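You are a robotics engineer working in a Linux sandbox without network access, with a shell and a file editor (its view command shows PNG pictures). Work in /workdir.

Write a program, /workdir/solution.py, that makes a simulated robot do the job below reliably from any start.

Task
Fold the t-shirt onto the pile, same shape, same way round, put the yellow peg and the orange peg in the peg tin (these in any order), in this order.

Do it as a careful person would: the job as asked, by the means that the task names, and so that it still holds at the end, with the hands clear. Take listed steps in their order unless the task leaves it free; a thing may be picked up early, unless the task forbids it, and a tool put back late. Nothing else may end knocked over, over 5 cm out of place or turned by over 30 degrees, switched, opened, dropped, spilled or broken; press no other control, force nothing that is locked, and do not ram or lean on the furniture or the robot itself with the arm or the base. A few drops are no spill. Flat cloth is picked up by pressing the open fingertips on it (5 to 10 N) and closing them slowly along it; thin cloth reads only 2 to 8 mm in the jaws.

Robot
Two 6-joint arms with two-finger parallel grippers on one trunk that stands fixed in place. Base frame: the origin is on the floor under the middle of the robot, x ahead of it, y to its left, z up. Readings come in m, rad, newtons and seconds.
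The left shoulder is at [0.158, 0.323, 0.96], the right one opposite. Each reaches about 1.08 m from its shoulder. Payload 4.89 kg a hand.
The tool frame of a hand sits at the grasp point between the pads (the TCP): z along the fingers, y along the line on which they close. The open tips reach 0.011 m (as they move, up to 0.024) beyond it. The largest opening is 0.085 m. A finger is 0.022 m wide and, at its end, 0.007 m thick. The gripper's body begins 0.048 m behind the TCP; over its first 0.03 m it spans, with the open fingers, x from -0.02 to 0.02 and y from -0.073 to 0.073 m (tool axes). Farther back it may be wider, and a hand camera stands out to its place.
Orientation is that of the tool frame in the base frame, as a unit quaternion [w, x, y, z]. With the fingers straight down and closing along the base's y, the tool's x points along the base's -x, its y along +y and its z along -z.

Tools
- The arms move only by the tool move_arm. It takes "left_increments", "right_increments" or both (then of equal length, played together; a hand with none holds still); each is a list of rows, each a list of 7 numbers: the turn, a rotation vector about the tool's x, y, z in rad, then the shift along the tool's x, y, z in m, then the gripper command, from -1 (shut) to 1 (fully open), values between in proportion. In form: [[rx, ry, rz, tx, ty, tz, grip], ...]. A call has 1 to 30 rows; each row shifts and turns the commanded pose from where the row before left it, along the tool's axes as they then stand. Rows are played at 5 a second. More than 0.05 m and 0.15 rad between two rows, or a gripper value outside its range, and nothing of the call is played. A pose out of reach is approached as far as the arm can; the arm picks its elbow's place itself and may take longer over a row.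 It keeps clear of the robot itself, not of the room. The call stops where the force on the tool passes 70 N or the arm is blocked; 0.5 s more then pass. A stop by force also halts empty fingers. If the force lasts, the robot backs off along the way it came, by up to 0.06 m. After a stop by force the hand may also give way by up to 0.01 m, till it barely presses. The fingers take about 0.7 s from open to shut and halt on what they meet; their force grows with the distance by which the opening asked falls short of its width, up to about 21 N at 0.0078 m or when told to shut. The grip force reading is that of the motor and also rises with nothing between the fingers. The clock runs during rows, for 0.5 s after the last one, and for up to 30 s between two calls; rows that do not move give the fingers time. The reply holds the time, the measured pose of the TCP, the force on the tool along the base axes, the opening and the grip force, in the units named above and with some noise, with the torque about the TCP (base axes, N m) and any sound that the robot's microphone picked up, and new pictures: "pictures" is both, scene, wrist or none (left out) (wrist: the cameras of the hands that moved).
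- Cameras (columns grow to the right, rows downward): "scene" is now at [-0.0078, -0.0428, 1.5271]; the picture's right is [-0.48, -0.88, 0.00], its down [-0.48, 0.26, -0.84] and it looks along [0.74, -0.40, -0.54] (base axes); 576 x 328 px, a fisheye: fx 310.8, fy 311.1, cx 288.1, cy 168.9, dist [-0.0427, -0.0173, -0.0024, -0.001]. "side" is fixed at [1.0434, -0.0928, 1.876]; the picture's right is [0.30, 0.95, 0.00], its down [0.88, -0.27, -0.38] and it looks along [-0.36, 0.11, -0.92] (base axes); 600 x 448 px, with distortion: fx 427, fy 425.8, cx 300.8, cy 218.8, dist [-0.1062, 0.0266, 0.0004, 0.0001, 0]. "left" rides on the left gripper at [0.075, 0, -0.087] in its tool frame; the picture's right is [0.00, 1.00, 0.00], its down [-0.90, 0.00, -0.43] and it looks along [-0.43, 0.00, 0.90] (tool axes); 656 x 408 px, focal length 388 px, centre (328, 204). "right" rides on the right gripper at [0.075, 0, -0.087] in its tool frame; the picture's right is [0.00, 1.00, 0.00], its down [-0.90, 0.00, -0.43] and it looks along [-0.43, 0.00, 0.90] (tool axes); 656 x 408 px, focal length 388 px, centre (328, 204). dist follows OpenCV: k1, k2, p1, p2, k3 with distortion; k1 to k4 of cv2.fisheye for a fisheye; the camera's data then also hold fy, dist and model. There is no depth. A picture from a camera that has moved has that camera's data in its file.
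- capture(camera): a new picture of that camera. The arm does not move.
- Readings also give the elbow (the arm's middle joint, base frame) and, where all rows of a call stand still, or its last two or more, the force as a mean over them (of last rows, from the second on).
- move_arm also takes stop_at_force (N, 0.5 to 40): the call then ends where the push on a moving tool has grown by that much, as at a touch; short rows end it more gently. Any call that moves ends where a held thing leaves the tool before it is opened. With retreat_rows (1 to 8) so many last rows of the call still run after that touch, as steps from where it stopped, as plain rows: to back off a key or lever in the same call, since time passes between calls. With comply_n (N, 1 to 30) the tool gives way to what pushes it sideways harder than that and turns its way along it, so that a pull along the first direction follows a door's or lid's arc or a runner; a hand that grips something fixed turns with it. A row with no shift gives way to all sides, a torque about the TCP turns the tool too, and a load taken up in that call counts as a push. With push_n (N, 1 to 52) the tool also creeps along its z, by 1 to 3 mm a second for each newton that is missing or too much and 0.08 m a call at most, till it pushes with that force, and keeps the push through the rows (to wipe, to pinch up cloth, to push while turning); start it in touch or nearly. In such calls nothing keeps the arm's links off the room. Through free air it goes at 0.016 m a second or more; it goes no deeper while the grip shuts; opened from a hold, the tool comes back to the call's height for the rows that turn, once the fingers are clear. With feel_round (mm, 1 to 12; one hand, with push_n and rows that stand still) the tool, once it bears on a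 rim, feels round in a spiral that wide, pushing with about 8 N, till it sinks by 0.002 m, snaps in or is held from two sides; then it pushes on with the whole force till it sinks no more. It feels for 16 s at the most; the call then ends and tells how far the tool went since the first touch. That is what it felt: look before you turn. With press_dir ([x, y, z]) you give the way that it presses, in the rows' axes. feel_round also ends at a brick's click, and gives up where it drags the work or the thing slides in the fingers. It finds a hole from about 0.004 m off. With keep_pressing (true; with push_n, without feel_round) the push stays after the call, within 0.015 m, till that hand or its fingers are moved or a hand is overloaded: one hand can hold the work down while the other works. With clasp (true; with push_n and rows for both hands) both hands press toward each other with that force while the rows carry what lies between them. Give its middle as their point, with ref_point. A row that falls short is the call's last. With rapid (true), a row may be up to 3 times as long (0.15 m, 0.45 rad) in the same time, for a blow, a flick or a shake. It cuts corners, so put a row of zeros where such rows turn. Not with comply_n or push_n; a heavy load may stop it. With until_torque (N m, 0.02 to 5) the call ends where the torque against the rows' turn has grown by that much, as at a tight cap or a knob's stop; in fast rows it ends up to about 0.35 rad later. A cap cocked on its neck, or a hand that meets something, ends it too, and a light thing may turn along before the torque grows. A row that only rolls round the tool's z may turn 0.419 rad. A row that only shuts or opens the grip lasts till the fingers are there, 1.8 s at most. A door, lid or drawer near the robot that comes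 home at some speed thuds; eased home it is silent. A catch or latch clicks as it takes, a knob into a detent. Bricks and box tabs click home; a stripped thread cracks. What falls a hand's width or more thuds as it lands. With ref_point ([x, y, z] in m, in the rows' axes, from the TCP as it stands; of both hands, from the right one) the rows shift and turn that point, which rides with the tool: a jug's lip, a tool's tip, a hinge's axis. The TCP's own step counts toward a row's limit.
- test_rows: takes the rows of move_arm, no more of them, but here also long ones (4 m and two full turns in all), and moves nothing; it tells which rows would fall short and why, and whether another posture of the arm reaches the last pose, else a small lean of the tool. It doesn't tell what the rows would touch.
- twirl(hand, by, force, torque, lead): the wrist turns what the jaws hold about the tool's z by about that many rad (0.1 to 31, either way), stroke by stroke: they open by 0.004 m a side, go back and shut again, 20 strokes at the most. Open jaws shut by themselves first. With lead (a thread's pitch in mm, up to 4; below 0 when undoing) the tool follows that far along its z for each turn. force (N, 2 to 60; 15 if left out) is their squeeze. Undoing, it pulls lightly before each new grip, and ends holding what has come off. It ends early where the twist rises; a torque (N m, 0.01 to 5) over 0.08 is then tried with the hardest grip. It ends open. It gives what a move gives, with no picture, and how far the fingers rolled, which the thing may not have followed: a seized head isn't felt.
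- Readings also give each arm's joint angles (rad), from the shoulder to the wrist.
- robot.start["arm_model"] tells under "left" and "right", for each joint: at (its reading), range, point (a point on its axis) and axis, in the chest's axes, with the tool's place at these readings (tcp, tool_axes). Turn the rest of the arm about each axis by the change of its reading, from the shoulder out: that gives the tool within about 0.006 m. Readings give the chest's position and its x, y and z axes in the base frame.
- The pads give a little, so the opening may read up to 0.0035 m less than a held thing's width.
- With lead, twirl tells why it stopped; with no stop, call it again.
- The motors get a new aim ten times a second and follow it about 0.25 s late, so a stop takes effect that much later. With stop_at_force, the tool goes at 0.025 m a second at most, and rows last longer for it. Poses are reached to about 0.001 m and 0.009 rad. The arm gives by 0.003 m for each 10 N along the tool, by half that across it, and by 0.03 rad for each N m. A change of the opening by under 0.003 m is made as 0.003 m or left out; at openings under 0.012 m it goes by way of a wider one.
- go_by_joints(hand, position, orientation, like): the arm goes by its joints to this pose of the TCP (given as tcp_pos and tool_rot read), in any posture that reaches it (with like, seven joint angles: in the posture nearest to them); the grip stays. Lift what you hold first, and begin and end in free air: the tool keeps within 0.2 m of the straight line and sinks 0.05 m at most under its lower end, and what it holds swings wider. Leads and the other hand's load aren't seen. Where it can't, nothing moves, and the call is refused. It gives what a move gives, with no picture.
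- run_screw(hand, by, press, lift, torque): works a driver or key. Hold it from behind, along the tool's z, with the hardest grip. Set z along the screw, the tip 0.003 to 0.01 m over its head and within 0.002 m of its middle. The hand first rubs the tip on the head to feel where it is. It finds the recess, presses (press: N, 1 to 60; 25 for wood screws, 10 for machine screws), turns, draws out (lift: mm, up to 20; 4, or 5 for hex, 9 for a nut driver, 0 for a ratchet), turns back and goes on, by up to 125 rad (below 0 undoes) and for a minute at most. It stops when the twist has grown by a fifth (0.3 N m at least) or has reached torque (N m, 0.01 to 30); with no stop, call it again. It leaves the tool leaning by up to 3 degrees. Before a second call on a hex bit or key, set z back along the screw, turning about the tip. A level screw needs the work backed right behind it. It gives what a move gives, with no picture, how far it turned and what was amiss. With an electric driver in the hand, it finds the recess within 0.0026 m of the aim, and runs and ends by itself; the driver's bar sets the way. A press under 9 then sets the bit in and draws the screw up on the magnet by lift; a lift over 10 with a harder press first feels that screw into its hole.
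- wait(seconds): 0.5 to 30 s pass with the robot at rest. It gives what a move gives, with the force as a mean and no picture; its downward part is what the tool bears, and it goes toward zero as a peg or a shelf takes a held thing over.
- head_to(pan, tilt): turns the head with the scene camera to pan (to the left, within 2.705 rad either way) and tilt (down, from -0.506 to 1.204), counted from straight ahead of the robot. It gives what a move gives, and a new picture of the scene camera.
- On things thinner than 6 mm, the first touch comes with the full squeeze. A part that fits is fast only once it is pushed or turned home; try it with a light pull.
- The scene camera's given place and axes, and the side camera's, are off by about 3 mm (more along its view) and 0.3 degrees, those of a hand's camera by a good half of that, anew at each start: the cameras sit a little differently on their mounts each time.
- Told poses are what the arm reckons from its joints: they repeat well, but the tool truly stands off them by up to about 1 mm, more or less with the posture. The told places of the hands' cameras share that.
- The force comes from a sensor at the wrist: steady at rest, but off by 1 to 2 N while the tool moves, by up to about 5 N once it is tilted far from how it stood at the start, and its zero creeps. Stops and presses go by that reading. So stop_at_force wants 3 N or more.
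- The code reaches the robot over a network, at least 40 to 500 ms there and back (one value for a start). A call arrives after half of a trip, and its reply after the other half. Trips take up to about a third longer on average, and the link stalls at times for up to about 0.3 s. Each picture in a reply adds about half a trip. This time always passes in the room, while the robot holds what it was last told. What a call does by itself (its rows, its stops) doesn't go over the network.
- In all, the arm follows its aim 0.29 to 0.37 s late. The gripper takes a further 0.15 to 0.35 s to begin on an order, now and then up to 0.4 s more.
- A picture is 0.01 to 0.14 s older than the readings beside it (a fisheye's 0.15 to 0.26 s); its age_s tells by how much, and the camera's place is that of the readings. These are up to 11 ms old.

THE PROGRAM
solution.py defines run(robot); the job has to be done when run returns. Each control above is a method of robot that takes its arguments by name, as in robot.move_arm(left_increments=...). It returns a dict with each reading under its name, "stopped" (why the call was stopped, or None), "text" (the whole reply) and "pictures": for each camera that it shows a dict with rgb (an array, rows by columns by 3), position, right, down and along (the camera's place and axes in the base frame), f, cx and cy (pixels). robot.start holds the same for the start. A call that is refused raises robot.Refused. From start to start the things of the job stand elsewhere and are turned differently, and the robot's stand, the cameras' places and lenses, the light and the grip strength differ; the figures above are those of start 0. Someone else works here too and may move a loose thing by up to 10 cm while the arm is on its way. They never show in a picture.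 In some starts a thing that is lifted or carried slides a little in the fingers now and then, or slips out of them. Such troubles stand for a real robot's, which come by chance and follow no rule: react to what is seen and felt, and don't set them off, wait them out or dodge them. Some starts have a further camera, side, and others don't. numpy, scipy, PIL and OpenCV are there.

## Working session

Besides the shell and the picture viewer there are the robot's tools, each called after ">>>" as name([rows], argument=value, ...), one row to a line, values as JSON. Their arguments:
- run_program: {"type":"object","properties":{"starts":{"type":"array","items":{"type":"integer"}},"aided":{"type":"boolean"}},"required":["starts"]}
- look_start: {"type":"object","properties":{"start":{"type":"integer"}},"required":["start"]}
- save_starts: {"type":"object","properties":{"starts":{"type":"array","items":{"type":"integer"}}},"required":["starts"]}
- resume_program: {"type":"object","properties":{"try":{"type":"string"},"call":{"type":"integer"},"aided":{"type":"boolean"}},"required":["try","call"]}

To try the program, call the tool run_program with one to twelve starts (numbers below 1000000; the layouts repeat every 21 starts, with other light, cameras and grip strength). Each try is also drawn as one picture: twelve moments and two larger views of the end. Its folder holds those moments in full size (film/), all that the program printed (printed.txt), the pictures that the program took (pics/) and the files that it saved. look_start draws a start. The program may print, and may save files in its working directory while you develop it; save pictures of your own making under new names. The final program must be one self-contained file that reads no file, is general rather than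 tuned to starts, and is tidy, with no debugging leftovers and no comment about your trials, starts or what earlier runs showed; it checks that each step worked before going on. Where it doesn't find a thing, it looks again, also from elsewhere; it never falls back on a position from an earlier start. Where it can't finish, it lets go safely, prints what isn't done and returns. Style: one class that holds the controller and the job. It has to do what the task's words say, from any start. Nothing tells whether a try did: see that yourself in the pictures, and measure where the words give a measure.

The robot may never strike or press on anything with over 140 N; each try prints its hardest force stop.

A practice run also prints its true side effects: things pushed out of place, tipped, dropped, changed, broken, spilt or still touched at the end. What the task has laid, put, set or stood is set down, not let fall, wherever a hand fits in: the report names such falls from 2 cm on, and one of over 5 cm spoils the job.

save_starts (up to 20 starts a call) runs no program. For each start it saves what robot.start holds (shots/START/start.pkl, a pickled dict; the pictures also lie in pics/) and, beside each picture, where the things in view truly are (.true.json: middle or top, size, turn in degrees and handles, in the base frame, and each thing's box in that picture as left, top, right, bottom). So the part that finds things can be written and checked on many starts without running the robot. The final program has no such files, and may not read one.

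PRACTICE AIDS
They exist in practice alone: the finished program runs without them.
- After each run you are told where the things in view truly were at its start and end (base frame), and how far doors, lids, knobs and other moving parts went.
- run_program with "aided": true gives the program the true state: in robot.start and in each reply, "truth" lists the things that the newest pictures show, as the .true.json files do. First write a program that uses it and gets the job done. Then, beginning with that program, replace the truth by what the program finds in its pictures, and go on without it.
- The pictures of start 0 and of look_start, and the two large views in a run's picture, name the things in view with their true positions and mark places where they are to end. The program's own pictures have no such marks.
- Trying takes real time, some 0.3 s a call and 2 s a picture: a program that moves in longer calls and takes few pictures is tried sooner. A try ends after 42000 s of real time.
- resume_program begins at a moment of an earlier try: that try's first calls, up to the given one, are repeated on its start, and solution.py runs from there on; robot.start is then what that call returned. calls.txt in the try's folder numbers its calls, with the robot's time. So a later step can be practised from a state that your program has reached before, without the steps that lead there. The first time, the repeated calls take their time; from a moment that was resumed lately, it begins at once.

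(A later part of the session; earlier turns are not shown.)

View /workdir/v/s.png

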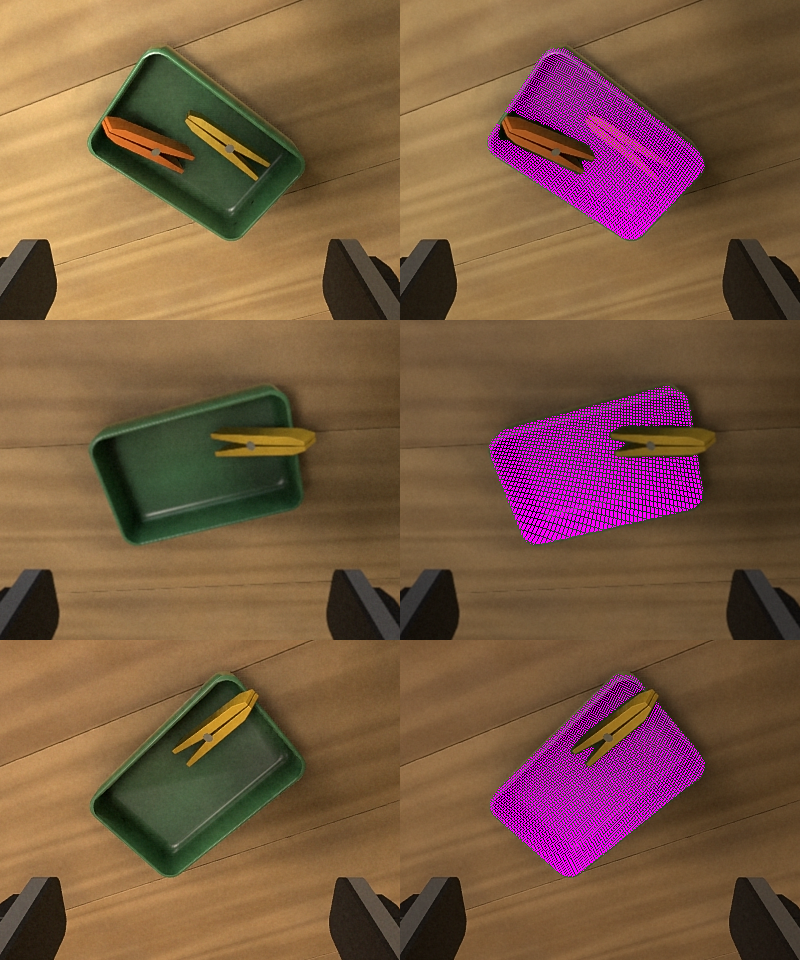

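```bash
cd /workdir; ls; ls src dev; wc -l src/main.py; sed -n 1,330p src/main.py
```

```text
dev
pics
runs
shots
solution.py
src
start0
v
dev:
arms.py
build.sh
cam.py
cloth.py
d1.py
e1.py
e2.py
e3.py
e4.py
e5.py
endu.py
endv.py
fake.py
fin.py
fl.py
fl2.py
grid.py
h.py
hv.py
jit.py
k1.py
kvar.py
lib.py
log.py
many.sh
met.py
p1.py
peg1.py
pv.py
r1.py
r2.py
r3.py
r4.py
r5.py
r6.py
r7.py
reg.py
sheet.py
simrobot.py
sk.py
stage.py
t1.py
t2.py
t3.py
t4.py
t5.py
tinpics.py
top.py
vtest.py
vtest2.py
w1.py
w2.py
w3.py
w4.py
w5.py
w6.py
w7.py
w8.py
wa.py
world.py
y1.py

src:
main.py
main_009.py
main_010.py
main_011.py
main_012.py
main_013.py
main_013pre.py
main_014.py
main_016.py
main_017.py
main_018.py
main_019.py
1160 src/main.py
"""Fold a crumpled t-shirt onto its pile, then put two pegs in the peg tin.

Places are complex numbers in the table's frame: the real part is the depth from
the table's near edge, the imaginary part runs to the left along that edge.
Heights are counted from the table top.
"""
from collections import namedtuple

import cv2
import numpy as np
from scipy.spatial.transform import Rotation

# A pose of the fingertips. `lean` is the way the fingers point, as long as their angle from upright.
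Pose = namedtuple("Pose", "at height yaw lean width")
Place = namedtuple("Place", "at yaw")

HANDS = ("left", "right")
SIDE = {"left": 1, "right": -1}
DEG = np.pi / 180
DOWN = np.diag([-1.0, 1.0, -1.0])
FULL_OPENING = 0.085
USUAL_TABLE_HEIGHT = 0.74
FRONT_FACE = 0.016  # seen from the head, the table's front face adds this much to its top
UPRIGHT_REACH, LEANED_REACH = 0.915, 1.05
CORNERS = np.array([1 + 1j, -1 + 1j, -1 - 1j, 1 - 1j])
PEGS = ("yellow peg", "orange peg")
PINCH_WIDTH = 0.035
HEM_DEPTH = 0.27  # how far the hem is drawn onto the table, with the chest hanging over the edge
HEM_HALF = 0.209  # from the hem to the waist, where the shirt is halved
HEM_SLANT = 3 * DEG  # the pinches draw the hem's upper layer out of square by this much
PRINT_FROM_HEM = 0.28
WAIST_DEPTH = 0.166  # drawn this far onto the table, the halved shirt's open end juts over the edge
CLAMP_LINE, PINCH_LINE = 0.078, 0.09  # how far from its middle the halved shirt is held, at collar and waist
CLAMP_LEAN = 70 * DEG
LAYER = 0.0012  # what one layer of cloth reads between the fingers
WAIST_ON_PILE = -0.113  # where the waist comes down, along the pile from its middle
# The way down to the pile: the pinch's place across the pile, its height over it, the shirt's turn in degrees.
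Z_FOLD = ((-0.05, 0.3, -9), (0.076, 0.205, -9), (0.118, 0.172, -9), (0.1, 0.14, -8), (0.03, 0.119, 3),
          (-0.032, 0.04, 5), (-0.06, 0.026, 2), (-0.079, 0.023, 2))

# Colours as (log red/green, log blue/green), counted from the colour of the table's wood.
COLOURS = {
    "wood": lambda r, b: (abs(r) < 0.11) & (abs(b) < 0.13),
    "shirt": lambda r, b: (b - r > 0.8) & (b > 0.3),
    "print": lambda r, b: (b < 0.15) & (r > -0.3),
    "pile": lambda r, b: (r > 0.33) & (b > 0.14),
    "tin": lambda r, b: (r < -0.36) & (b < 0.2),
    "yellow peg": lambda r, b: (b < -0.4) & (r < 0.24) & (r > -0.3),
    "orange peg": lambda r, b: (r > 0.3) & (b < -0.1),
}
# Seen from afar, these things' tints are paler by these factors.
FADED = {"pile": (1.5, 1, 1), "yellow peg": (2, 2, 1), "orange peg": (2, 2, 1)}
# The height at which a thing's outline is seen, and the least area and greatest radius of that outline.
OUTLINES = {
    "shirt": (0.006, 0.012, 0.35),
    "pile": (0.03, 0.028, 0.2),
    "tin": (0.036, 0.008, 0.125),
    "yellow peg": (0.011, 0.0003, 0.065),
    "orange peg": (0.011, 0.0003, 0.065),
}


class LaundryRobot:
    def __init__(self, robot):
        self.robot = robot
        self.readings = dict(robot.start)
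        self.table_z = USUAL_TABLE_HEIGHT
        self.origin, self.inward = 0j, 1 + 0j
        self.table_ends = (0.0, 0.0)
        self.places = {}
        self.aim = {}
        self.safe_poses = {}
        self.picture = None
        self.pile = self.pile_home = self.pile_spot = self.pile_size = self.pile_height = None
        self.tin_home = self.spread_spot = self.shirt_line = self.halving_line = self.packet_offset = None
        self.hem_way = 0.0
        self.read_aims()

    # ------------------------------------------------------------------ geometry

    @staticmethod
    def unit(angle):
        return np.exp(1j * angle)

    @staticmethod
    def wrap(angle, about=0.0, period=2 * np.pi):
        return about + (angle - about + period / 2) % period - period / 2

    @staticmethod
    def tip_length(width):
        """How far the fingertips reach beyond the TCP at this opening."""
        return np.sqrt(0.0572 ** 2 - max(width / 2 - 0.005, 0) ** 2) - 0.0332

    @staticmethod
    def distance_to_line(points, start, end):
        along = np.clip(((points - start) / (end - start + 1e-9)).real, 0, 1)
        return abs(points - start - along * (end - start))

    @staticmethod
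    def rectangle(points):
        """The smallest rectangle round the points: its Place (yaw along its length) and size."""
        (x, y), (a, b), angle = cv2.minAreaRect(np.c_[points.real, points.imag].astype(np.float32))
        return Place(complex(x, y), angle * DEG + (a < b) * np.pi / 2), complex(max(a, b), min(a, b))

    def to_base(self, at, height):
        flat = self.origin + np.asarray(at) * self.inward
        return np.stack([flat.real, flat.imag, np.broadcast_to(self.table_z + height, flat.shape)], -1)

    def to_table(self, point):
        return (complex(point[0], point[1]) - self.origin) / self.inward

    def shoulder(self, hand):
        return self.to_table(self.robot.start["arm_model"][hand]["point"][0])

    def heading(self, hand, at):
        return np.angle(at - self.shoulder(hand))

    def tool_frame(self, pose):
        """The TCP and the tool's axes in the base frame."""
        lean = pose.lean * self.inward
        axes = (Rotation.from_rotvec([lean.imag, -lean.real, 0])
                * Rotation.from_rotvec([0, 0, pose.yaw + np.angle(self.inward)])).as_matrix() @ DOWN
        return self.to_base(pose.at, pose.height) - self.tip_length(pose.width) * axes[:, 2], axes

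    def measured_pose(self, hand, width, about):
        w, x, y, z = self.readings[hand + "_tool_rot"]
        axes = Rotation.from_quat([x, y, z, w]).as_matrix()
        tip = np.array(self.readings[hand + "_tcp_pos"]) + self.tip_length(width) * axes[:, 2]
        lean = np.arccos(np.clip(-axes[2, 2], -1, 1)) * self.unit(np.arctan2(axes[1, 2], axes[0, 2]))
        upright = Rotation.from_rotvec([-lean.imag, lean.real, 0]).as_matrix() @ axes @ DOWN
        yaw = np.arctan2(upright[1, 0], upright[0, 0]) - np.angle(self.inward)
        return Pose(self.to_table(tip), tip[2] - self.table_z, self.wrap(yaw, about), lean / self.inward, width)

    def spare_reach(self, hand, pose):
        """How much farther the arm could stretch in this pose."""
        tilt, length = abs(pose.lean), 0.242 + self.tip_length(pose.width)
        aside = pose.lean * np.sinc(tilt / np.pi)
        wrist = pose.at - length * aside - self.shoulder(hand)
        rise = self.table_z + pose.height + length * np.cos(tilt) - self.robot.start["chest position"][2]
        ahead = self.unit(np.angle(wrist) + SIDE[hand] * np.arcsin(np.minimum(0.134 / abs(wrist), 1)))
        pitch = np.arctan2((aside / ahead).real, np.cos(tilt))
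        return 0.817 - np.hypot((wrist / ahead).real - 0.1 * np.cos(pitch), rise - 0.1 * np.sin(pitch))

    def in_reach(self, hand, pose):
        """The pose, leaned away from the shoulder as far as the arm needs to get there."""
        step = 2 * DEG * self.unit(self.heading(hand, pose.at))
        while self.spare_reach(hand, pose) < 0.01 and abs(pose.lean) < 75 * DEG:
            pose = pose._replace(lean=pose.lean + step)
        return pose

    def level_in_reach(self, hand, pose, spare):
        """The pose brought into reach, first by the lean that keeps both fingertips level."""
        step = 2 * DEG * self.unit(self.wrap(pose.yaw, self.heading(hand, pose.at), np.pi))
        while self.spare_reach(hand, pose) < spare and abs(pose.lean + step) < 40 * DEG:
            pose = pose._replace(lean=pose.lean + step)
        return self.in_reach(hand, pose)

    def grip_pose(self, hand, at, yaw, width, play=0.0, most_lean=42):
        """A pose with both fingertips level, as upright and as near this yaw as reach allows, or None."""
        heading = self.heading(hand, at)
        turns = np.arange(-play, play + 1, 5)
        options = sorted(((lean, turn) for lean in range(0, most_lean + 1, 3) for turn in turns),
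                         key=lambda option: option[0] + 0.7 * abs(option[1]))
        for lean, turn in options:
            way = self.wrap(yaw + turn * DEG, heading, np.pi)
            pose = Pose(at, 0.0, way, lean * DEG * self.unit(way), width)
            if self.spare_reach(hand, pose) > 0.01:
                return pose
        return None

    # ------------------------------------------------------------------ motion

    def call(self, control, **arguments):
        reply = getattr(self.robot, control)(**arguments)
        self.readings.update(reply)
        return reply

    def read_aims(self):
        for hand in HANDS:
            width = min(self.readings[hand + "_opening"], FULL_OPENING)
            self.aim[hand] = self.measured_pose(hand, width, 0.0)

    def force(self, hand):
        return np.array(self.readings[hand + "_ft_force"])

    def opening(self, hand):
        return self.readings[hand + "_opening"]

    def move(self, *steps, **options):
        """Play the steps and tell whether the hands got to their end.

        A step maps hands to poses; "stride" is its longest row (m), "rows" their least number.
        """
        hands = [hand for hand in HANDS if any(hand in step for step in steps)]
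        rows = {hand: [] for hand in hands}
        for step in steps:
            goals = {hand: step.get(hand, self.aim[hand]) for hand in hands}
            stride, count = step.get("stride", 0.048), step.get("rows", 1)
            for hand, goal in goals.items():
                start = self.aim[hand]
                shift = np.linalg.norm(self.tool_frame(goal)[0] - self.tool_frame(start)[0])
                turn = np.hypot(goal.yaw - start.yaw, abs(goal.lean - start.lean))
                count = max(count, int(np.ceil(max(shift / stride, turn / (2.9 * max(stride, 0.048))))))
            for hand, goal in goals.items():
                rows[hand] += self.rows_between(self.aim[hand], goal, count)
                self.aim[hand] = goal
        for first in range(0, len(rows[hands[0]]), 30):
            part = {hand + "_increments": rows[hand][first:first + 30] for hand in hands}
            table = np.concatenate(list(part.values()))
            rapid = (np.linalg.norm(table[:, :3], axis=1).max() > 0.149
                     or np.linalg.norm(table[:, 3:6], axis=1).max() > 0.0499)
            reply = self.call("move_arm", **part, **options, **({"rapid": True} if rapid else {}))
            if reply["stopped"]:
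                break
        misses = [self.settle_aim(hand, reply["stopped"], hand not in steps[-1]) for hand in hands]
        return not reply["stopped"] and max(misses) < 0.03

    def settle_aim(self, hand, stopped, resting):
        """Return how far a hand is from its aim, and take its measured place as the aim if it
        was stopped, fell short or rests in free air."""
        aim = self.aim[hand]
        measured = self.measured_pose(hand, aim.width, aim.yaw)
        miss = np.linalg.norm(self.tool_frame(aim)[0] - self.tool_frame(measured)[0])
        astray = stopped or miss > 0.012
        turned = np.hypot(measured.yaw - aim.yaw, abs(measured.lean - aim.lean)) > 0.03
        if astray and (turned or "measured" in (stopped or "")):
            self.aim[hand] = measured
        elif astray or resting and np.linalg.norm(self.force(hand)) < 8:
            self.aim[hand] = aim._replace(at=measured.at, height=measured.height)
        return miss

    def feel(self, step, force):
        """Move until the hand touches something, and tell whether it did."""
        self.move(step, stop_at_force=force)
        return "force" in (self.readings["stopped"] or "")

    def rows_between(self, start, goal, count):
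        rows = []
        tcp, axes = self.tool_frame(start)
        for index in range(1, count + 1):
            pose = Pose(*(a + (b - a) * index / count for a, b in zip(start, goal)))
            next_tcp, next_axes = self.tool_frame(pose)
            row = [*Rotation.from_matrix(axes.T @ next_axes).as_rotvec(), *(axes.T @ (next_tcp - tcp)),
                   np.clip(2 * pose.width / FULL_OPENING - 1, -1, 1)]
            rows.append([float(value) for value in row])
            tcp, axes = next_tcp, next_axes
        return rows

    def raised(self, hand, pose, height):
        return self.in_reach(hand, pose._replace(height=height))

    def rest_pose(self, hand):
        return Pose(self.shoulder(hand) + 0.4, 0.3, 0.0, 0j, FULL_OPENING)

    def travel(self, goals, clearance=0.12):
        """Steps that take hands to these poses, up and over whatever lies on the table."""
        up = {hand: self.raised(hand, self.aim[hand], clearance)
              for hand in goals if self.aim[hand].height < clearance - 0.01}
        over = {hand: self.raised(hand, goal, max(goal.height, clearance)) for hand, goal in goals.items()}
        steps = [{**up, "stride": 0.07}] if up else []
        steps.append({**over, "stride": 0.12})
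        if any(goal.height < clearance for goal in goals.values()):
            steps.append({**goals, "stride": 0.06})
        return steps

    def rest(self):
        self.move(*self.travel({hand: self.rest_pose(hand) for hand in HANDS}))

    def with_other_resting(self, hand, pose):
        return {**{other: self.rest_pose(other) for other in HANDS}, hand: pose}

    def touch(self, hand, at, expected):
        """Feel for a surface near this height, and return its height or None."""
        pose = self.in_reach(hand, Pose(at, expected + 0.03, self.heading(hand, at), 0j, 0.0))
        self.move(*self.travel(self.with_other_resting(hand, pose), expected + 0.12), {"rows": 2})
        if not self.feel({hand: pose._replace(height=expected - 0.04)}, 5):
            return None
        return self.aim[hand].height - 0.009 * np.sin(abs(pose.lean))

    # ------------------------------------------------------------------ vision

    @staticmethod
    def project(camera, points):
        ray = (points - camera["position"]) @ np.array([camera["right"], camera["down"], camera["along"]]).T
        flat = (ray[..., 0] + 1j * ray[..., 1]) / np.maximum(ray[..., 2], 1e-3)
        if camera.get("model") == "fisheye":
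            angle = np.minimum(np.arctan(abs(flat)), 1.3)
            flat = flat / (abs(flat) + 1e-9) * angle * np.polyval([*camera["dist"][::-1], 1], angle ** 2)
        return (camera["f"] * flat.real + camera["cx"],
                camera.get("fy", camera["f"]) * flat.imag + camera["cy"])

    @staticmethod
    def tints(picture):
        """Log red/green, log blue/green and log brightness of each pixel, counted from the wood's."""
        logs = np.log(cv2.GaussianBlur(picture["rgb"].astype(np.float32), (0, 0), 0.6) + 4)
        tints = np.dstack([logs[..., 0] - logs[..., 1], logs[..., 2] - logs[..., 1], logs[..., 1]])
        lit = tints[tints[..., 2] > 3.5]
        counts, reds, blues = np.histogram2d(lit[:, 0], lit[:, 1], [40, 50], [[0.05, 0.45], [-0.7, -0.2]])
        counts = cv2.GaussianBlur(counts, (0, 0), 2)
        peaks = (counts == cv2.dilate(counts, np.ones((7, 7)))) & (counts >= 0.12 * counts.max())
        yellowest = blues[:-1] < blues[peaks.any(axis=0).argmax()] + 0.12
        red, blue = np.unravel_index((counts * yellowest).argmax(), counts.shape)
        wood = lit[(abs(lit[:, 0] - reds[red]) < 0.06) & (abs(lit[:, 1] - blues[blue]) < 0.06)]
        return tints - (np.median(wood, axis=0) if len(wood) > 500 else np.float32([0.22, -0.39, 4.6]))

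    def top_view(self, picture, centre, half, height, step):
        """A grid of places round the centre, and the tints that the picture shows there at this height."""
        if "tints" not in picture:
            picture["tints"] = self.tints(picture)
        ticks = np.arange(-half, half, step)
        grid = centre + ticks[:, None] + 1j * ticks[None, :]
        columns, rows = self.project(picture, self.to_base(grid, height))
        return grid, cv2.remap(picture["tints"], columns.astype(np.float32), rows.astype(np.float32),
                               cv2.INTER_LINEAR, borderValue=(0, 0, -9))

    @staticmethod
    def coloured(view, name, darkest=-1.7):
        return COLOURS[name](view[..., 0], view[..., 1]) & (view[..., 2] > darkest)

    @staticmethod
    def morph(mask, operation, size):
        kernel = cv2.getStructuringElement(cv2.MORPH_ELLIPSE, (size, size))
        return cv2.morphologyEx(mask.astype(np.uint8), operation, kernel) > 0

    @staticmethod
    def patches(mask):
        """The mask's patches with their holes filled, largest first."""
        contours, _ = cv2.findContours(mask.astype(np.uint8), cv2.RETR_EXTERNAL, cv2.CHAIN_APPROX_NONE)
        return [cv2.drawContours(np.zeros(mask.shape, np.uint8), [contour], 0, 1, -1) > 0
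                for contour in sorted(contours, key=cv2.contourArea, reverse=True)[:6]]
```

```bash
cd /workdir; sed -n 330,760p src/main.py
```

```text
                for contour in sorted(contours, key=cv2.contourArea, reverse=True)[:6]]

    def on_table(self, at, margin=0.0):
        return ((at.real > margin) & (at.real < 0.7 - margin)
                & (at.imag > self.table_ends[0] + margin) & (at.imag < self.table_ends[1] - margin))

    def outline(self, picture, name, centre, half, step, whole=True):
        """The places that a thing covers, or None; unless `whole`, a part of it may be hidden."""
        height, area, radius = OUTLINES[name]
        grid, view = self.top_view(picture, centre, half, height, step)
        mask = self.coloured(view if whole else view * FADED.get(name, 1), name)
        mask = self.morph(mask & self.on_table(grid, 0.025 if name in PEGS and not whole else 0.0), cv2.MORPH_CLOSE,
                          11 if name in PEGS and whole else 5)
        hidden = view[..., 2] < -1.25
        hidden[[0, -1], :] = hidden[:, [0, -1]] = True
        patches = self.patches(self.morph(mask, cv2.MORPH_OPEN, 3))
        for patch in sorted(patches, key=lambda patch: -(view[patch, :2] ** 4).sum()):
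            points = grid[patch]
            if len(points) * step ** 2 < area * (1 if whole else 0.3) or abs(points - points.mean()).max() > radius:
                continue
            inner, outer = (self.morph(patch, cv2.MORPH_DILATE, 2 * int(gap / step) + 1) for gap in (0.008, 0.018))
            ring = outer & ~inner & self.on_table(grid)
            if self.coloured(view, "wood")[ring].mean() > 0.35 and (hidden[ring].mean() < 0.08 or not whole):
                return points
        return None

    def scene_picture(self, pan):
        return self.call("head_to", pan=float(pan), tilt=0.72)["pictures"]["scene"]

    def look_at(self, hand, at, height, way=None):
        """A picture of this place from a hand's camera."""
        way = self.heading(hand, at) if way is None else way
        pose = Pose(at + (0.09 - 0.58 * height) * self.unit(way), height, way, 0j, FULL_OPENING)
        while self.spare_reach(hand, pose) < 0.01:
            pose = pose._replace(at=pose.at - 0.01 * self.unit(self.heading(hand, pose.at)))
        self.move(*self.travel(self.with_other_resting(hand, pose)), {"rows": 1})
        self.picture = self.call("capture", camera=hand)["pictures"][hand]
        return self.picture

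    def nearer_hand(self, *places):
        return min(HANDS, key=lambda hand: max(abs(at - self.shoulder(hand)) for at in places))

    def find_table(self, picture):
        """Set the table's frame from the straight edge of wood that faces the robot."""
        grid, view = self.top_view(picture, self.to_table((0.6, 0)), 1.2, 0.0, 0.005)
        wood = self.morph(self.coloured(view, "wood", -0.75), cv2.MORPH_CLOSE, 3)
        top = np.any([np.zeros_like(wood)] + [patch for patch in self.patches(self.morph(wood, cv2.MORPH_OPEN, 7))
                                              if patch.sum() > 2500], axis=0)
        if top.sum() < 8000:
            return False
        inner = self.origin + grid[top][::10] * self.inward
        rim = self.origin + grid[top & ~self.morph(top, cv2.MORPH_ERODE, 3)] * self.inward

        def edge_points(angle):
            depth = (rim / self.unit(angle)).real
            lines = np.percentile((inner / self.unit(angle)).real, 8) - np.arange(0, 0.2, 0.004)
            near = abs(depth - lines[:, None]) < 0.007
            return rim[near[near.sum(axis=1).argmax()]]

        rough = max(np.arange(-60, 60, 0.5) * DEG, key=lambda angle: len(edge_points(angle)))
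        edge = edge_points(rough) / self.unit(rough)
        if len(edge) < 80 or not 0.3 < edge.real.mean() < 1.0:
            return False
        self.inward = self.unit(rough - np.arctan(np.polyfit(edge.imag, edge.real, 1)[0]))
        self.origin = (np.median((edge_points(rough) / self.inward).real) + FRONT_FACE) * self.inward
        self.table_ends = (0.0, 0.0)
        self.widen_table(picture)
        self.read_aims()
        return True

    def widen_table(self, picture):
        """Let the table's ends take in all of its top that the picture shows."""
        grid, view = self.top_view(picture, 0j, 1.3, 0.0, 0.005)
        wood = self.coloured(view, "wood", -0.75)
        bands = [wood[(grid.real[:, 0] > depth) & (grid.real[:, 0] < depth + 0.06)].mean(axis=0) > 0.9
                 for depth in (0.01, 0.2, 0.4)]
        top = np.r_[self.table_ends, grid.imag[0, self.morph(np.any(bands, axis=0)[None], cv2.MORPH_OPEN, 9)[0]]]
        self.table_ends = (top.min(), top.max())

    def rough_place(self, picture, name):
        points = self.outline(picture, name, 0.3 + 1j * np.mean(self.table_ends), 0.9, 0.003, whole=False)
        return None if points is None else points.mean()

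    def sightings(self, name):
        """Where a thing may be: where it was last seen, then where the head and the hands see it."""
        yield self.places.get(name)
        self.rest()
        yield self.rough_place(self.scene_picture(np.angle(self.inward)), name)
        for at in 0.24 + 1j * np.linspace(self.table_ends[0] + 0.15, self.table_ends[1] - 0.2, 5):
            self.widen_table(self.look_at(self.nearer_hand(at), at, 0.42))
            yield self.rough_place(self.picture, name)

    def inspect(self, name):
        """Look at a thing from close by and return its outline."""
        height, half, step = (0.31, 0.36, 0.0015) if name in ("shirt", "pile") else (0.2, 0.22, 0.001)
        for at in self.sightings(name):
            for extra in (0.0, 0.1, 0.05):
                if at is None:
                    break
                picture = self.look_at(self.nearer_hand(at), at, height + extra)
                points = self.outline(picture, name, at, half, step)
                if points is not None:
                    self.places[name] = points.mean()
                    return points
                at = self.rough_place(picture, name)
        raise RuntimeError(f"the {name} is nowhere to be seen")

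    def glance(self, picture):
        """Note roughly where everything is, and look for what this picture does not show."""
        for name in OUTLINES:
            at = self.rough_place(picture, name)
            if at is None:
                self.inspect(name)
            else:
                self.places[name] = at

    def survey(self):
        """Find the table and, roughly, everything on it."""
        self.rest()
        if not any(self.find_table(self.scene_picture(pan)) for pan in (0, -0.7, 0.7)):
            raise RuntimeError("the table is nowhere to be seen")
        picture = self.scene_picture(np.angle(self.inward))
        self.find_table(picture)
        self.glance(picture)

    # ------------------------------------------------------------------ pegs and tin

    def peg_place(self, name):
        points = self.inspect(name)
        middle = points.mean()
        yaw = np.angle(((points - middle) ** 2).sum()) / 2
        along = ((points - middle) / self.unit(yaw)).real
        return Place(middle + (along.max() + along.min()) / 2 * self.unit(yaw), yaw)

    def tin_place(self):
        return self.rectangle(self.inspect("tin"))

    def carry(self, hand, grip, goals, lift, thickness, opening):
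        """Grip a thing and set it down at the first of the goals where nothing is in its way.

        Tell whether it stayed in the hand, by the range of thickness that it has between the fingers.
        """
        shut = max(thickness[0] - 0.009, 0.0)

        def moved_with_it(*steps):
            return self.move(*steps) and thickness[0] < self.opening(hand) < thickness[1]

        def over(pose, height):
            return {hand: pose._replace(height=pose.height + height, width=shut), "stride": 0.04}

        above = self.with_other_resting(hand, grip._replace(height=grip.height + 0.05))
        if not self.move(*self.travel(above), {hand: grip}):
            return False
        held = moved_with_it({**over(grip, 0.0), "rows": 3}, {"rows": 2})
        for goal in goals:
            held = held and moved_with_it(over(self.aim[hand]._replace(height=goal.height), lift), over(goal, lift),
                                          over(goal, min(lift, 0.034)))
            if not (held and self.feel(over(goal, -0.001), 4) and self.aim[hand].height > goal.height + 0.006):
                break
        opened = self.aim[hand]._replace(width=opening)
        self.move({hand: opened, "rows": 2}, {"rows": 2}, {hand: self.raised(hand, opened, 0.09)})
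        return held

    def peg_grip(self, hand, peg):
        """A grip across the peg or, if it lies crosswise at the end of the arm's reach, on its two ends;
        with the peg's thickness in that grip and the opening that frees it."""
        grip = self.grip_pose(hand, peg.at, peg.yaw, 0.045, play=35)
        if grip is None:
            grip = self.grip_pose(hand, peg.at, peg.yaw + np.pi / 2, FULL_OPENING, play=5, most_lean=45)
            return grip, (0.068, 0.08), FULL_OPENING
        skew = abs(self.wrap(grip.yaw - peg.yaw, 0, np.pi))
        return grip._replace(width=0.042 + 0.04 * skew), (0.009, 0.026), 0.027

    def move_peg(self, name, peg, spots, yaw=None, floor=0.0):
        """Take a peg to the first free one of these spots, turned to this yaw, and tell whether it got there."""
        hand = self.nearer_hand(peg.at, spots[0])
        grip, thickness, opening = self.peg_grip(hand, peg)
        if grip is None:
            raise RuntimeError(f"the {name} is out of reach")
        grip = grip._replace(height=0.004 + 0.011 * np.sin(abs(grip.lean)))
        yaw = grip.yaw if yaw is None else self.wrap(yaw, self.heading(hand, spots[0]), np.pi)
        goals = [self.in_reach(hand, Pose(spot, grip.height + floor, yaw, abs(grip.lean) * self.unit(yaw), 0.0))
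                 for spot in spots]
        held = self.carry(hand, grip, goals, 0.062, thickness, opening)
        self.places[name] = self.aim[hand].at if held else (peg.at + self.aim[hand].at) / 2
        return held

    def slide_tin(self, goal):
        """Hold the tin by its rim and move it, just clear of the table, to a Place."""
        for _ in range(4):
            tin, size = self.tin_place()
            turn = self.wrap(goal.yaw - tin.yaw, 0, np.pi)
            if abs(tin.at - goal.at) < 0.015 and abs(turn) < 10 * DEG:
                return
            hand = self.nearer_hand(tin.at, goal.at)
            options = []
            for wall in range(4):
                way = self.unit(tin.yaw + wall * np.pi / 2)
                rim = way * ((size.imag if wall % 2 else size.real) / 2 - 0.004)
                yaw = self.wrap(np.angle(way) + np.pi / 2, self.heading(hand, tin.at), np.pi)
                for lean in np.arange(0, 36, 5) * DEG:
                    grip = Pose(tin.at + rim, 0.018, yaw, lean * self.unit(yaw), 0.04)
                    down = Pose(goal.at + rim * self.unit(turn), 0.018, yaw + turn,
                                lean * self.unit(yaw + turn), 0.0)
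                    spare = min(self.spare_reach(hand, grip), self.spare_reach(hand, down))
                    twisted = abs(down.yaw - self.heading(hand, down.at)) > 150 * DEG
                    options.append((lean + abs(rim) + twisted + 100 * max(0.01 - spare, 0), grip, down))
            _, grip, down = min(options, key=lambda option: option[0])
            held = self.carry(hand, grip, [down], 0.005, (0.0012, 0.009), 0.04)
            self.places["tin"] = goal.at if held else self.aim[hand].at
        raise RuntimeError("the tin would not go where it should")

    def free_spot(self, start, radius, allowed):
        """The handiest place for a thing of this size among those that the test allows."""
        spots = (np.arange(0, 0.6, 0.01)[:, None] + 1j * np.arange(-1.2, 1.2, 0.01)).ravel()
        spots = spots[self.on_table(spots, radius + 0.015) & allowed(spots)]
        if not len(spots):
            raise RuntimeError("there is no free place on the table")
        stretch = np.min([np.maximum(abs(spots - self.shoulder(hand)), abs(start - self.shoulder(hand)) - 0.1)
                          for hand in HANDS], axis=0)
        return spots[np.argmin(abs(spots - start) + 6 * np.maximum(stretch - UPRIGHT_REACH, 0))]

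    def beyond_work(self, at):
        """Places counted from the far left corner of the strip on which the shirt and the pile will move."""
        return at - complex(0.35 + 0.06 * np.sin(self.spread_spot.yaw), self.halving_line + 0.21)

    def clear_of_work(self, at):
        return np.maximum(self.beyond_work(at).real, self.beyond_work(at).imag)

    def make_room(self):
        """Move the pegs and the tin out of the way, as far as they are in it."""
        home = parking = self.tin_place()[0].at
        if self.clear_of_work(home) < 0.05:
            parking = self.free_spot(home, 0.07, lambda at: self.clear_of_work(at) > 0.055)
        for name, other in zip(PEGS, PEGS[::-1]):
            def room(at):
                return np.minimum(self.clear_of_work(at) - 0.03, self.distance_to_line(at, home, parking) - 0.125)

            for _ in range(3):
                at = self.places[name]
                if self.clear_of_work(at) > 0.02 and (parking == home or room(at) > -0.015):
                    break
                peg = self.peg_place(name)
                spot = self.free_spot(peg.at, 0.035, lambda at: (room(at) > 0) & (abs(at - self.places[other]) > 0.1))
                if not self.move_peg(name, peg, [spot], 0.0):
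                    self.inspect(name)
        if parking != home:
            self.tin_home, _ = self.tin_place()
            deep = self.beyond_work(parking).real > self.beyond_work(parking).imag
            self.slide_tin(Place(parking, np.pi / 2 if deep else 0.0))

    def lies_in_tin(self, name, tin, size):
        """Whether the last picture shows the whole peg within the tin's walls."""
        grid, view = self.top_view(self.picture, tin.at, 0.15, 0.015, 0.001)
        local = (grid - tin.at) / self.unit(tin.yaw)
        peg = self.morph(self.coloured(view * (1.8, 1.8, 1), name, -2.5), cv2.MORPH_OPEN, 3)
        inside = local[peg & (abs(local.real) < size.real / 2) & (abs(local.imag) < size.imag / 2)]
        return len(inside) > 250 and self.rectangle(inside)[1].real > 0.055

    def put_pegs_in_tin(self):
        yaw = None
        for name, side in zip(PEGS, (1, -1)):
            for _ in range(6):
                tin, size = self.tin_place()
                yaw = tin.yaw if yaw is None else self.wrap(tin.yaw, yaw, np.pi)
                if self.lies_in_tin(name, tin, size):
                    break
                peg = self.peg_place(name)
                hand = self.nearer_hand(peg.at, tin.at)
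                if abs(peg.at - self.shoulder(hand)) > UPRIGHT_REACH + 0.07:
                    spot = self.free_spot(peg.at, 0.05, lambda at: np.min(
                        [abs(at - self.places[thing]) - (0.22 if thing in ("shirt", "pile") else 0.13)
                         for thing in OUTLINES if thing != name], axis=0) > 0)
                    self.move_peg(name, peg, [spot])
                    continue
                spots = tin.at + side * np.array([0.018 + 0.014j, 0.019j, -0.018 + 0.019j]) * self.unit(yaw)
                self.move_peg(name, peg, spots, yaw, floor=0.004)
            else:
                raise RuntimeError(f"the {name} is not in the tin")

    # ------------------------------------------------------------------ the pile

    def measure_pile(self):
        """Find the pile's size, its height and the end at which its collar lies."""
        for _ in range(3):
            points = self.inspect("pile")
            (at, yaw), self.pile_size = self.rectangle(points)
            local = (points - at) / self.unit(yaw)
            middle = local.real[abs(local.imag) < 0.02]
            notch_ahead = middle.max() + middle.min() < 0
            self.pile = Place(at, self.wrap(yaw + (0 if notch_ahead else np.pi)))
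            self.pile_height = self.touch("right", at - 0.04 * self.unit(self.pile.yaw), 0.04)
            if self.pile_height and self.pile_height > 0.02:
                return
        raise RuntimeError("the pile cannot be felt where it is seen")

    def see_pile(self, loaded):
        """Where the pile is now, with or without the shirt on it."""
        if loaded:
            self.places["shirt"] = self.pile.at
            at, yaw = self.packet_place()
            yaw = self.wrap(yaw - self.packet_offset.yaw, self.pile.yaw, np.pi / 2)
            at -= self.packet_offset.at * self.unit(yaw)
        else:
            self.places["pile"] = self.pile.at
            (at, yaw), _ = self.rectangle(self.inspect("pile"))
            yaw = self.wrap(yaw, self.pile.yaw, np.pi)
        self.pile = Place(at, yaw)
        self.places["pile"] = at

    def push_contact(self, start, goal):
        """For pushes along arcs between Places: the way to push in the pile's frame, the point
        of its side to push on, and how hard such a push is to keep steady (above 1: too hard)."""
        turn = goal.yaw - start.yaw
        way = (goal.at - start.at) * self.unit(-start.yaw - turn / 2) / np.sinc(turn / 2 / np.pi)
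        feet = 0.46 * (CORNERS.real * self.pile_size.real + 1j * CORNERS.imag * self.pile_size.imag)
        friction = self.unit(np.angle(way[..., None] + 1j * turn[..., None] * feet))
        moment = (np.conj(feet) * friction).imag.sum(-1)
        quarter = np.round(np.angle(friction.sum(-1)) / (np.pi / 2))
        normal = self.unit(quarter * np.pi / 2)
        force = friction.sum(-1) / normal + 1e-6
        depth = np.where(quarter % 2, self.pile_size.imag, self.pile_size.real) / 2
        span = (self.pile_size.real + self.pile_size.imag) / 2 - depth
        offset = -(moment + depth * force.imag) / force.real
        difficulty = np.maximum(abs(np.angle(force)) / (24 * DEG), abs(offset) / (span - 0.04))
        return normal, (1j * np.clip(offset, 0.05 - span, span - 0.05) - depth) * normal, difficulty

    def along_arc(self, start, goal, part):
        turn = goal.yaw - start.yaw
        bend = self.unit((part - 1) * turn / 2) * np.sinc(part * turn / 2 / np.pi) / np.sinc(turn / 2 / np.pi)
        return Place(start.at + (goal.at - start.at) * part * bend, start.yaw + part * turn)

    def pusher(self, place, normal, contact, gap, lean):
        """The pose of the open fingers, this far from a point of the pile's side; leaning back, they
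        meet its top first."""
        way = normal * self.unit(place.yaw)
        at = place.at + contact * self.unit(place.yaw) - (gap + 0.013 + 0.035 * max(-lean, 0)) * way
        return Pose(at, 0.003 + 0.011 * abs(lean), np.angle(way), lean * way, 0.078)

    def push_cost(self, start, goal, loaded, left_limit):
        normal, contact, difficulty = self.push_contact(start, goal)
        cost = 1 + abs(goal.at - start.at) + 3 * difficulty ** 2 + 30 * np.maximum(difficulty - 0.55, 0)
        for part in (0.0, 0.33, 0.67, 1.0):
            place = self.along_arc(start, goal, part)
            poses = [self.pusher(place, normal, contact, 0.025, lean * DEG) for lean in (4 if loaded else -20, 20)]
            spares = [self.spare_reach("right", pose) for pose in poses]
            most = np.maximum(*spares)
            trespass = [0.005 - most, (0.025 - most) / 30, spares[1] - 0.58, poses[1].at.imag + 0.025 - left_limit]
            if part:
                at, way = place.at, self.unit(place.yaw)
                width = (abs(way.imag) * self.pile_size.real + abs(way.real) * self.pile_size.imag) / 2
                trespass += [0.08 - at.real, at.real - 0.3, at.imag + width - left_limit,
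                             self.table_ends[0] + 0.14 - at.imag]
            cost = cost + 1000 * np.maximum(np.max(trespass, axis=0), 0)
        return cost

    def next_push(self, goal, loaded, left_limit):
        """The end of the first push on the easiest way of up to six pushes to the goal."""
        random = np.random.default_rng(0)
        lateral, yaws = zip(*((place.at.imag, place.yaw) for place in (self.pile_home, self.pile_spot)))
        at = np.r_[self.pile.at, goal.at, random.uniform(0.085, 0.28, 400)
                   + 1j * random.uniform(min(lateral) - 0.15, max(lateral) + 0.05, 400)]
        yaw = np.r_[self.pile.yaw, goal.yaw, random.uniform(min(yaws) - 0.25, max(yaws) + 0.25, 400)]
        cost = self.push_cost(Place(at[:, None], yaw[:, None]), Place(at[None, :], yaw[None, :]), loaded, left_limit)
        np.fill_diagonal(cost, 0)
        to_goal = cost[:, 1]
        for _ in range(4):
            to_goal = (cost + to_goal).min(axis=1)
        best = 1 + np.argmin((cost[0] + to_goal)[1:])
        return Place(at[best], yaw[best])

    def push_pile(self, goal):
        """Push the lowest garment along an arc with the right hand's open fingers."""
        normal, contact, _ = self.push_contact(Place(*map(np.array, self.pile)), Place(*map(np.array, goal)))
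        length = abs(goal.at - self.pile.at) + 0.1 * abs(goal.yaw - self.pile.yaw)
        track = [self.along_arc(self.pile, goal, part) for part in np.linspace(0, 1, 2 + int(length / 0.03))]
        middle = track[len(track) // 2]
        twist = self.wrap(middle.yaw + np.angle(normal), self.heading("right", middle.at), np.pi) - middle.yaw

        def beside(place, gap):
            poses = [self.pusher(place, normal, contact, gap, lean * DEG)._replace(yaw=place.yaw + twist)
                     for lean in sorted(range(-24, 25, 4), key=lambda lean: abs(lean - 12.5))]
            return max(poses, key=lambda pose: min(self.spare_reach("right", pose), 0.008))

        first = beside(self.pile, 0.025)
        if self.move(*self.travel({"right": first._replace(height=0.03)}, 0.13), {"rows": 1}):
            self.move({"right": first}, *({"right": beside(place, 0.0)} for place in track), {"rows": 1},
                      {"right": beside(goal, 0.025)})
            self.pile = goal

    def slide_pile(self, goal, loaded, left_limit, slack):
        """Push the pile till it stands within this distance of a Place, and turned about as little."""
        for attempt in range(12):
            miss = max(abs(self.pile.at - goal.at), 0.1 * abs(self.pile.yaw - goal.yaw))
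            if miss < slack + 0.003 * max(attempt - 4, 0):
                return
            self.push_pile(self.next_push(goal, loaded, left_limit))
            self.see_pile(loaded)
        raise RuntimeError("the pile would not go where it should")

    def plan_work(self):
        """Choose where the pile will stand, as far right as the left hand can work, and the shirt will lie."""
        left, right = (self.shoulder(hand) for hand in HANDS)
        yaw = np.angle(right - left) - 6 * DEG
        spots = 0.107 + 0.035 * abs(np.cos(yaw)) + 1j * np.arange(*self.table_ends, 0.005)
        stretch = abs(spots + complex(WAIST_ON_PILE + 0.02, max(Z_FOLD)[0]) * self.unit(yaw) - left)
        line = min(spots.imag[stretch < max(1.035, stretch.min() + 0.008)].min(), self.table_ends[1] - 0.56)
        self.pile_spot = Place(complex(spots[0].real, line), yaw)
        self.halving_line = line + 0.345 + 0.05 * abs(np.cos(yaw))
        self.shirt_line = min(self.halving_line - 0.03, left.imag - 0.05)
        self.spread_spot = self.choose_spread_spot(left, right)

    def choose_spread_spot(self, left, right):
        """Where the heap's ends will be laid down, and the way from there to the hem: clear of the pile,
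        as far as may be between the arms, and turned as far as the left hand needs to reach the hem."""
        chest, ahead = (left + right) / 2, (left - right) / 1j
        between = chest.imag + (0.28 - chest.real) * ahead.imag / ahead.real
        line = min(self.shirt_line, max(between + 0.08, self.places["pile"].imag + 0.4))
        spots = [Place(1j * line + (0.145 - 0.25j) * np.sin(yaw), yaw) for yaw in np.arange(0, 76, 15) * DEG]
        return next((spot for spot in spots
                     if abs(spot.at + (0.31 + 0.09j) * self.unit(spot.yaw) - left) < LEANED_REACH), spots[-1])

    # ------------------------------------------------------------------ the shirt

    def holds_cloth(self, hand):
        return self.opening(hand) > LAYER

    def pinch(self, grips, taut=False):
        """Press the open fingertips on the cloth, close them and lift a little; tell whether each hand holds some.

        On cloth that lies taut, the hands draw together by as much as their fingers gather between them.
```

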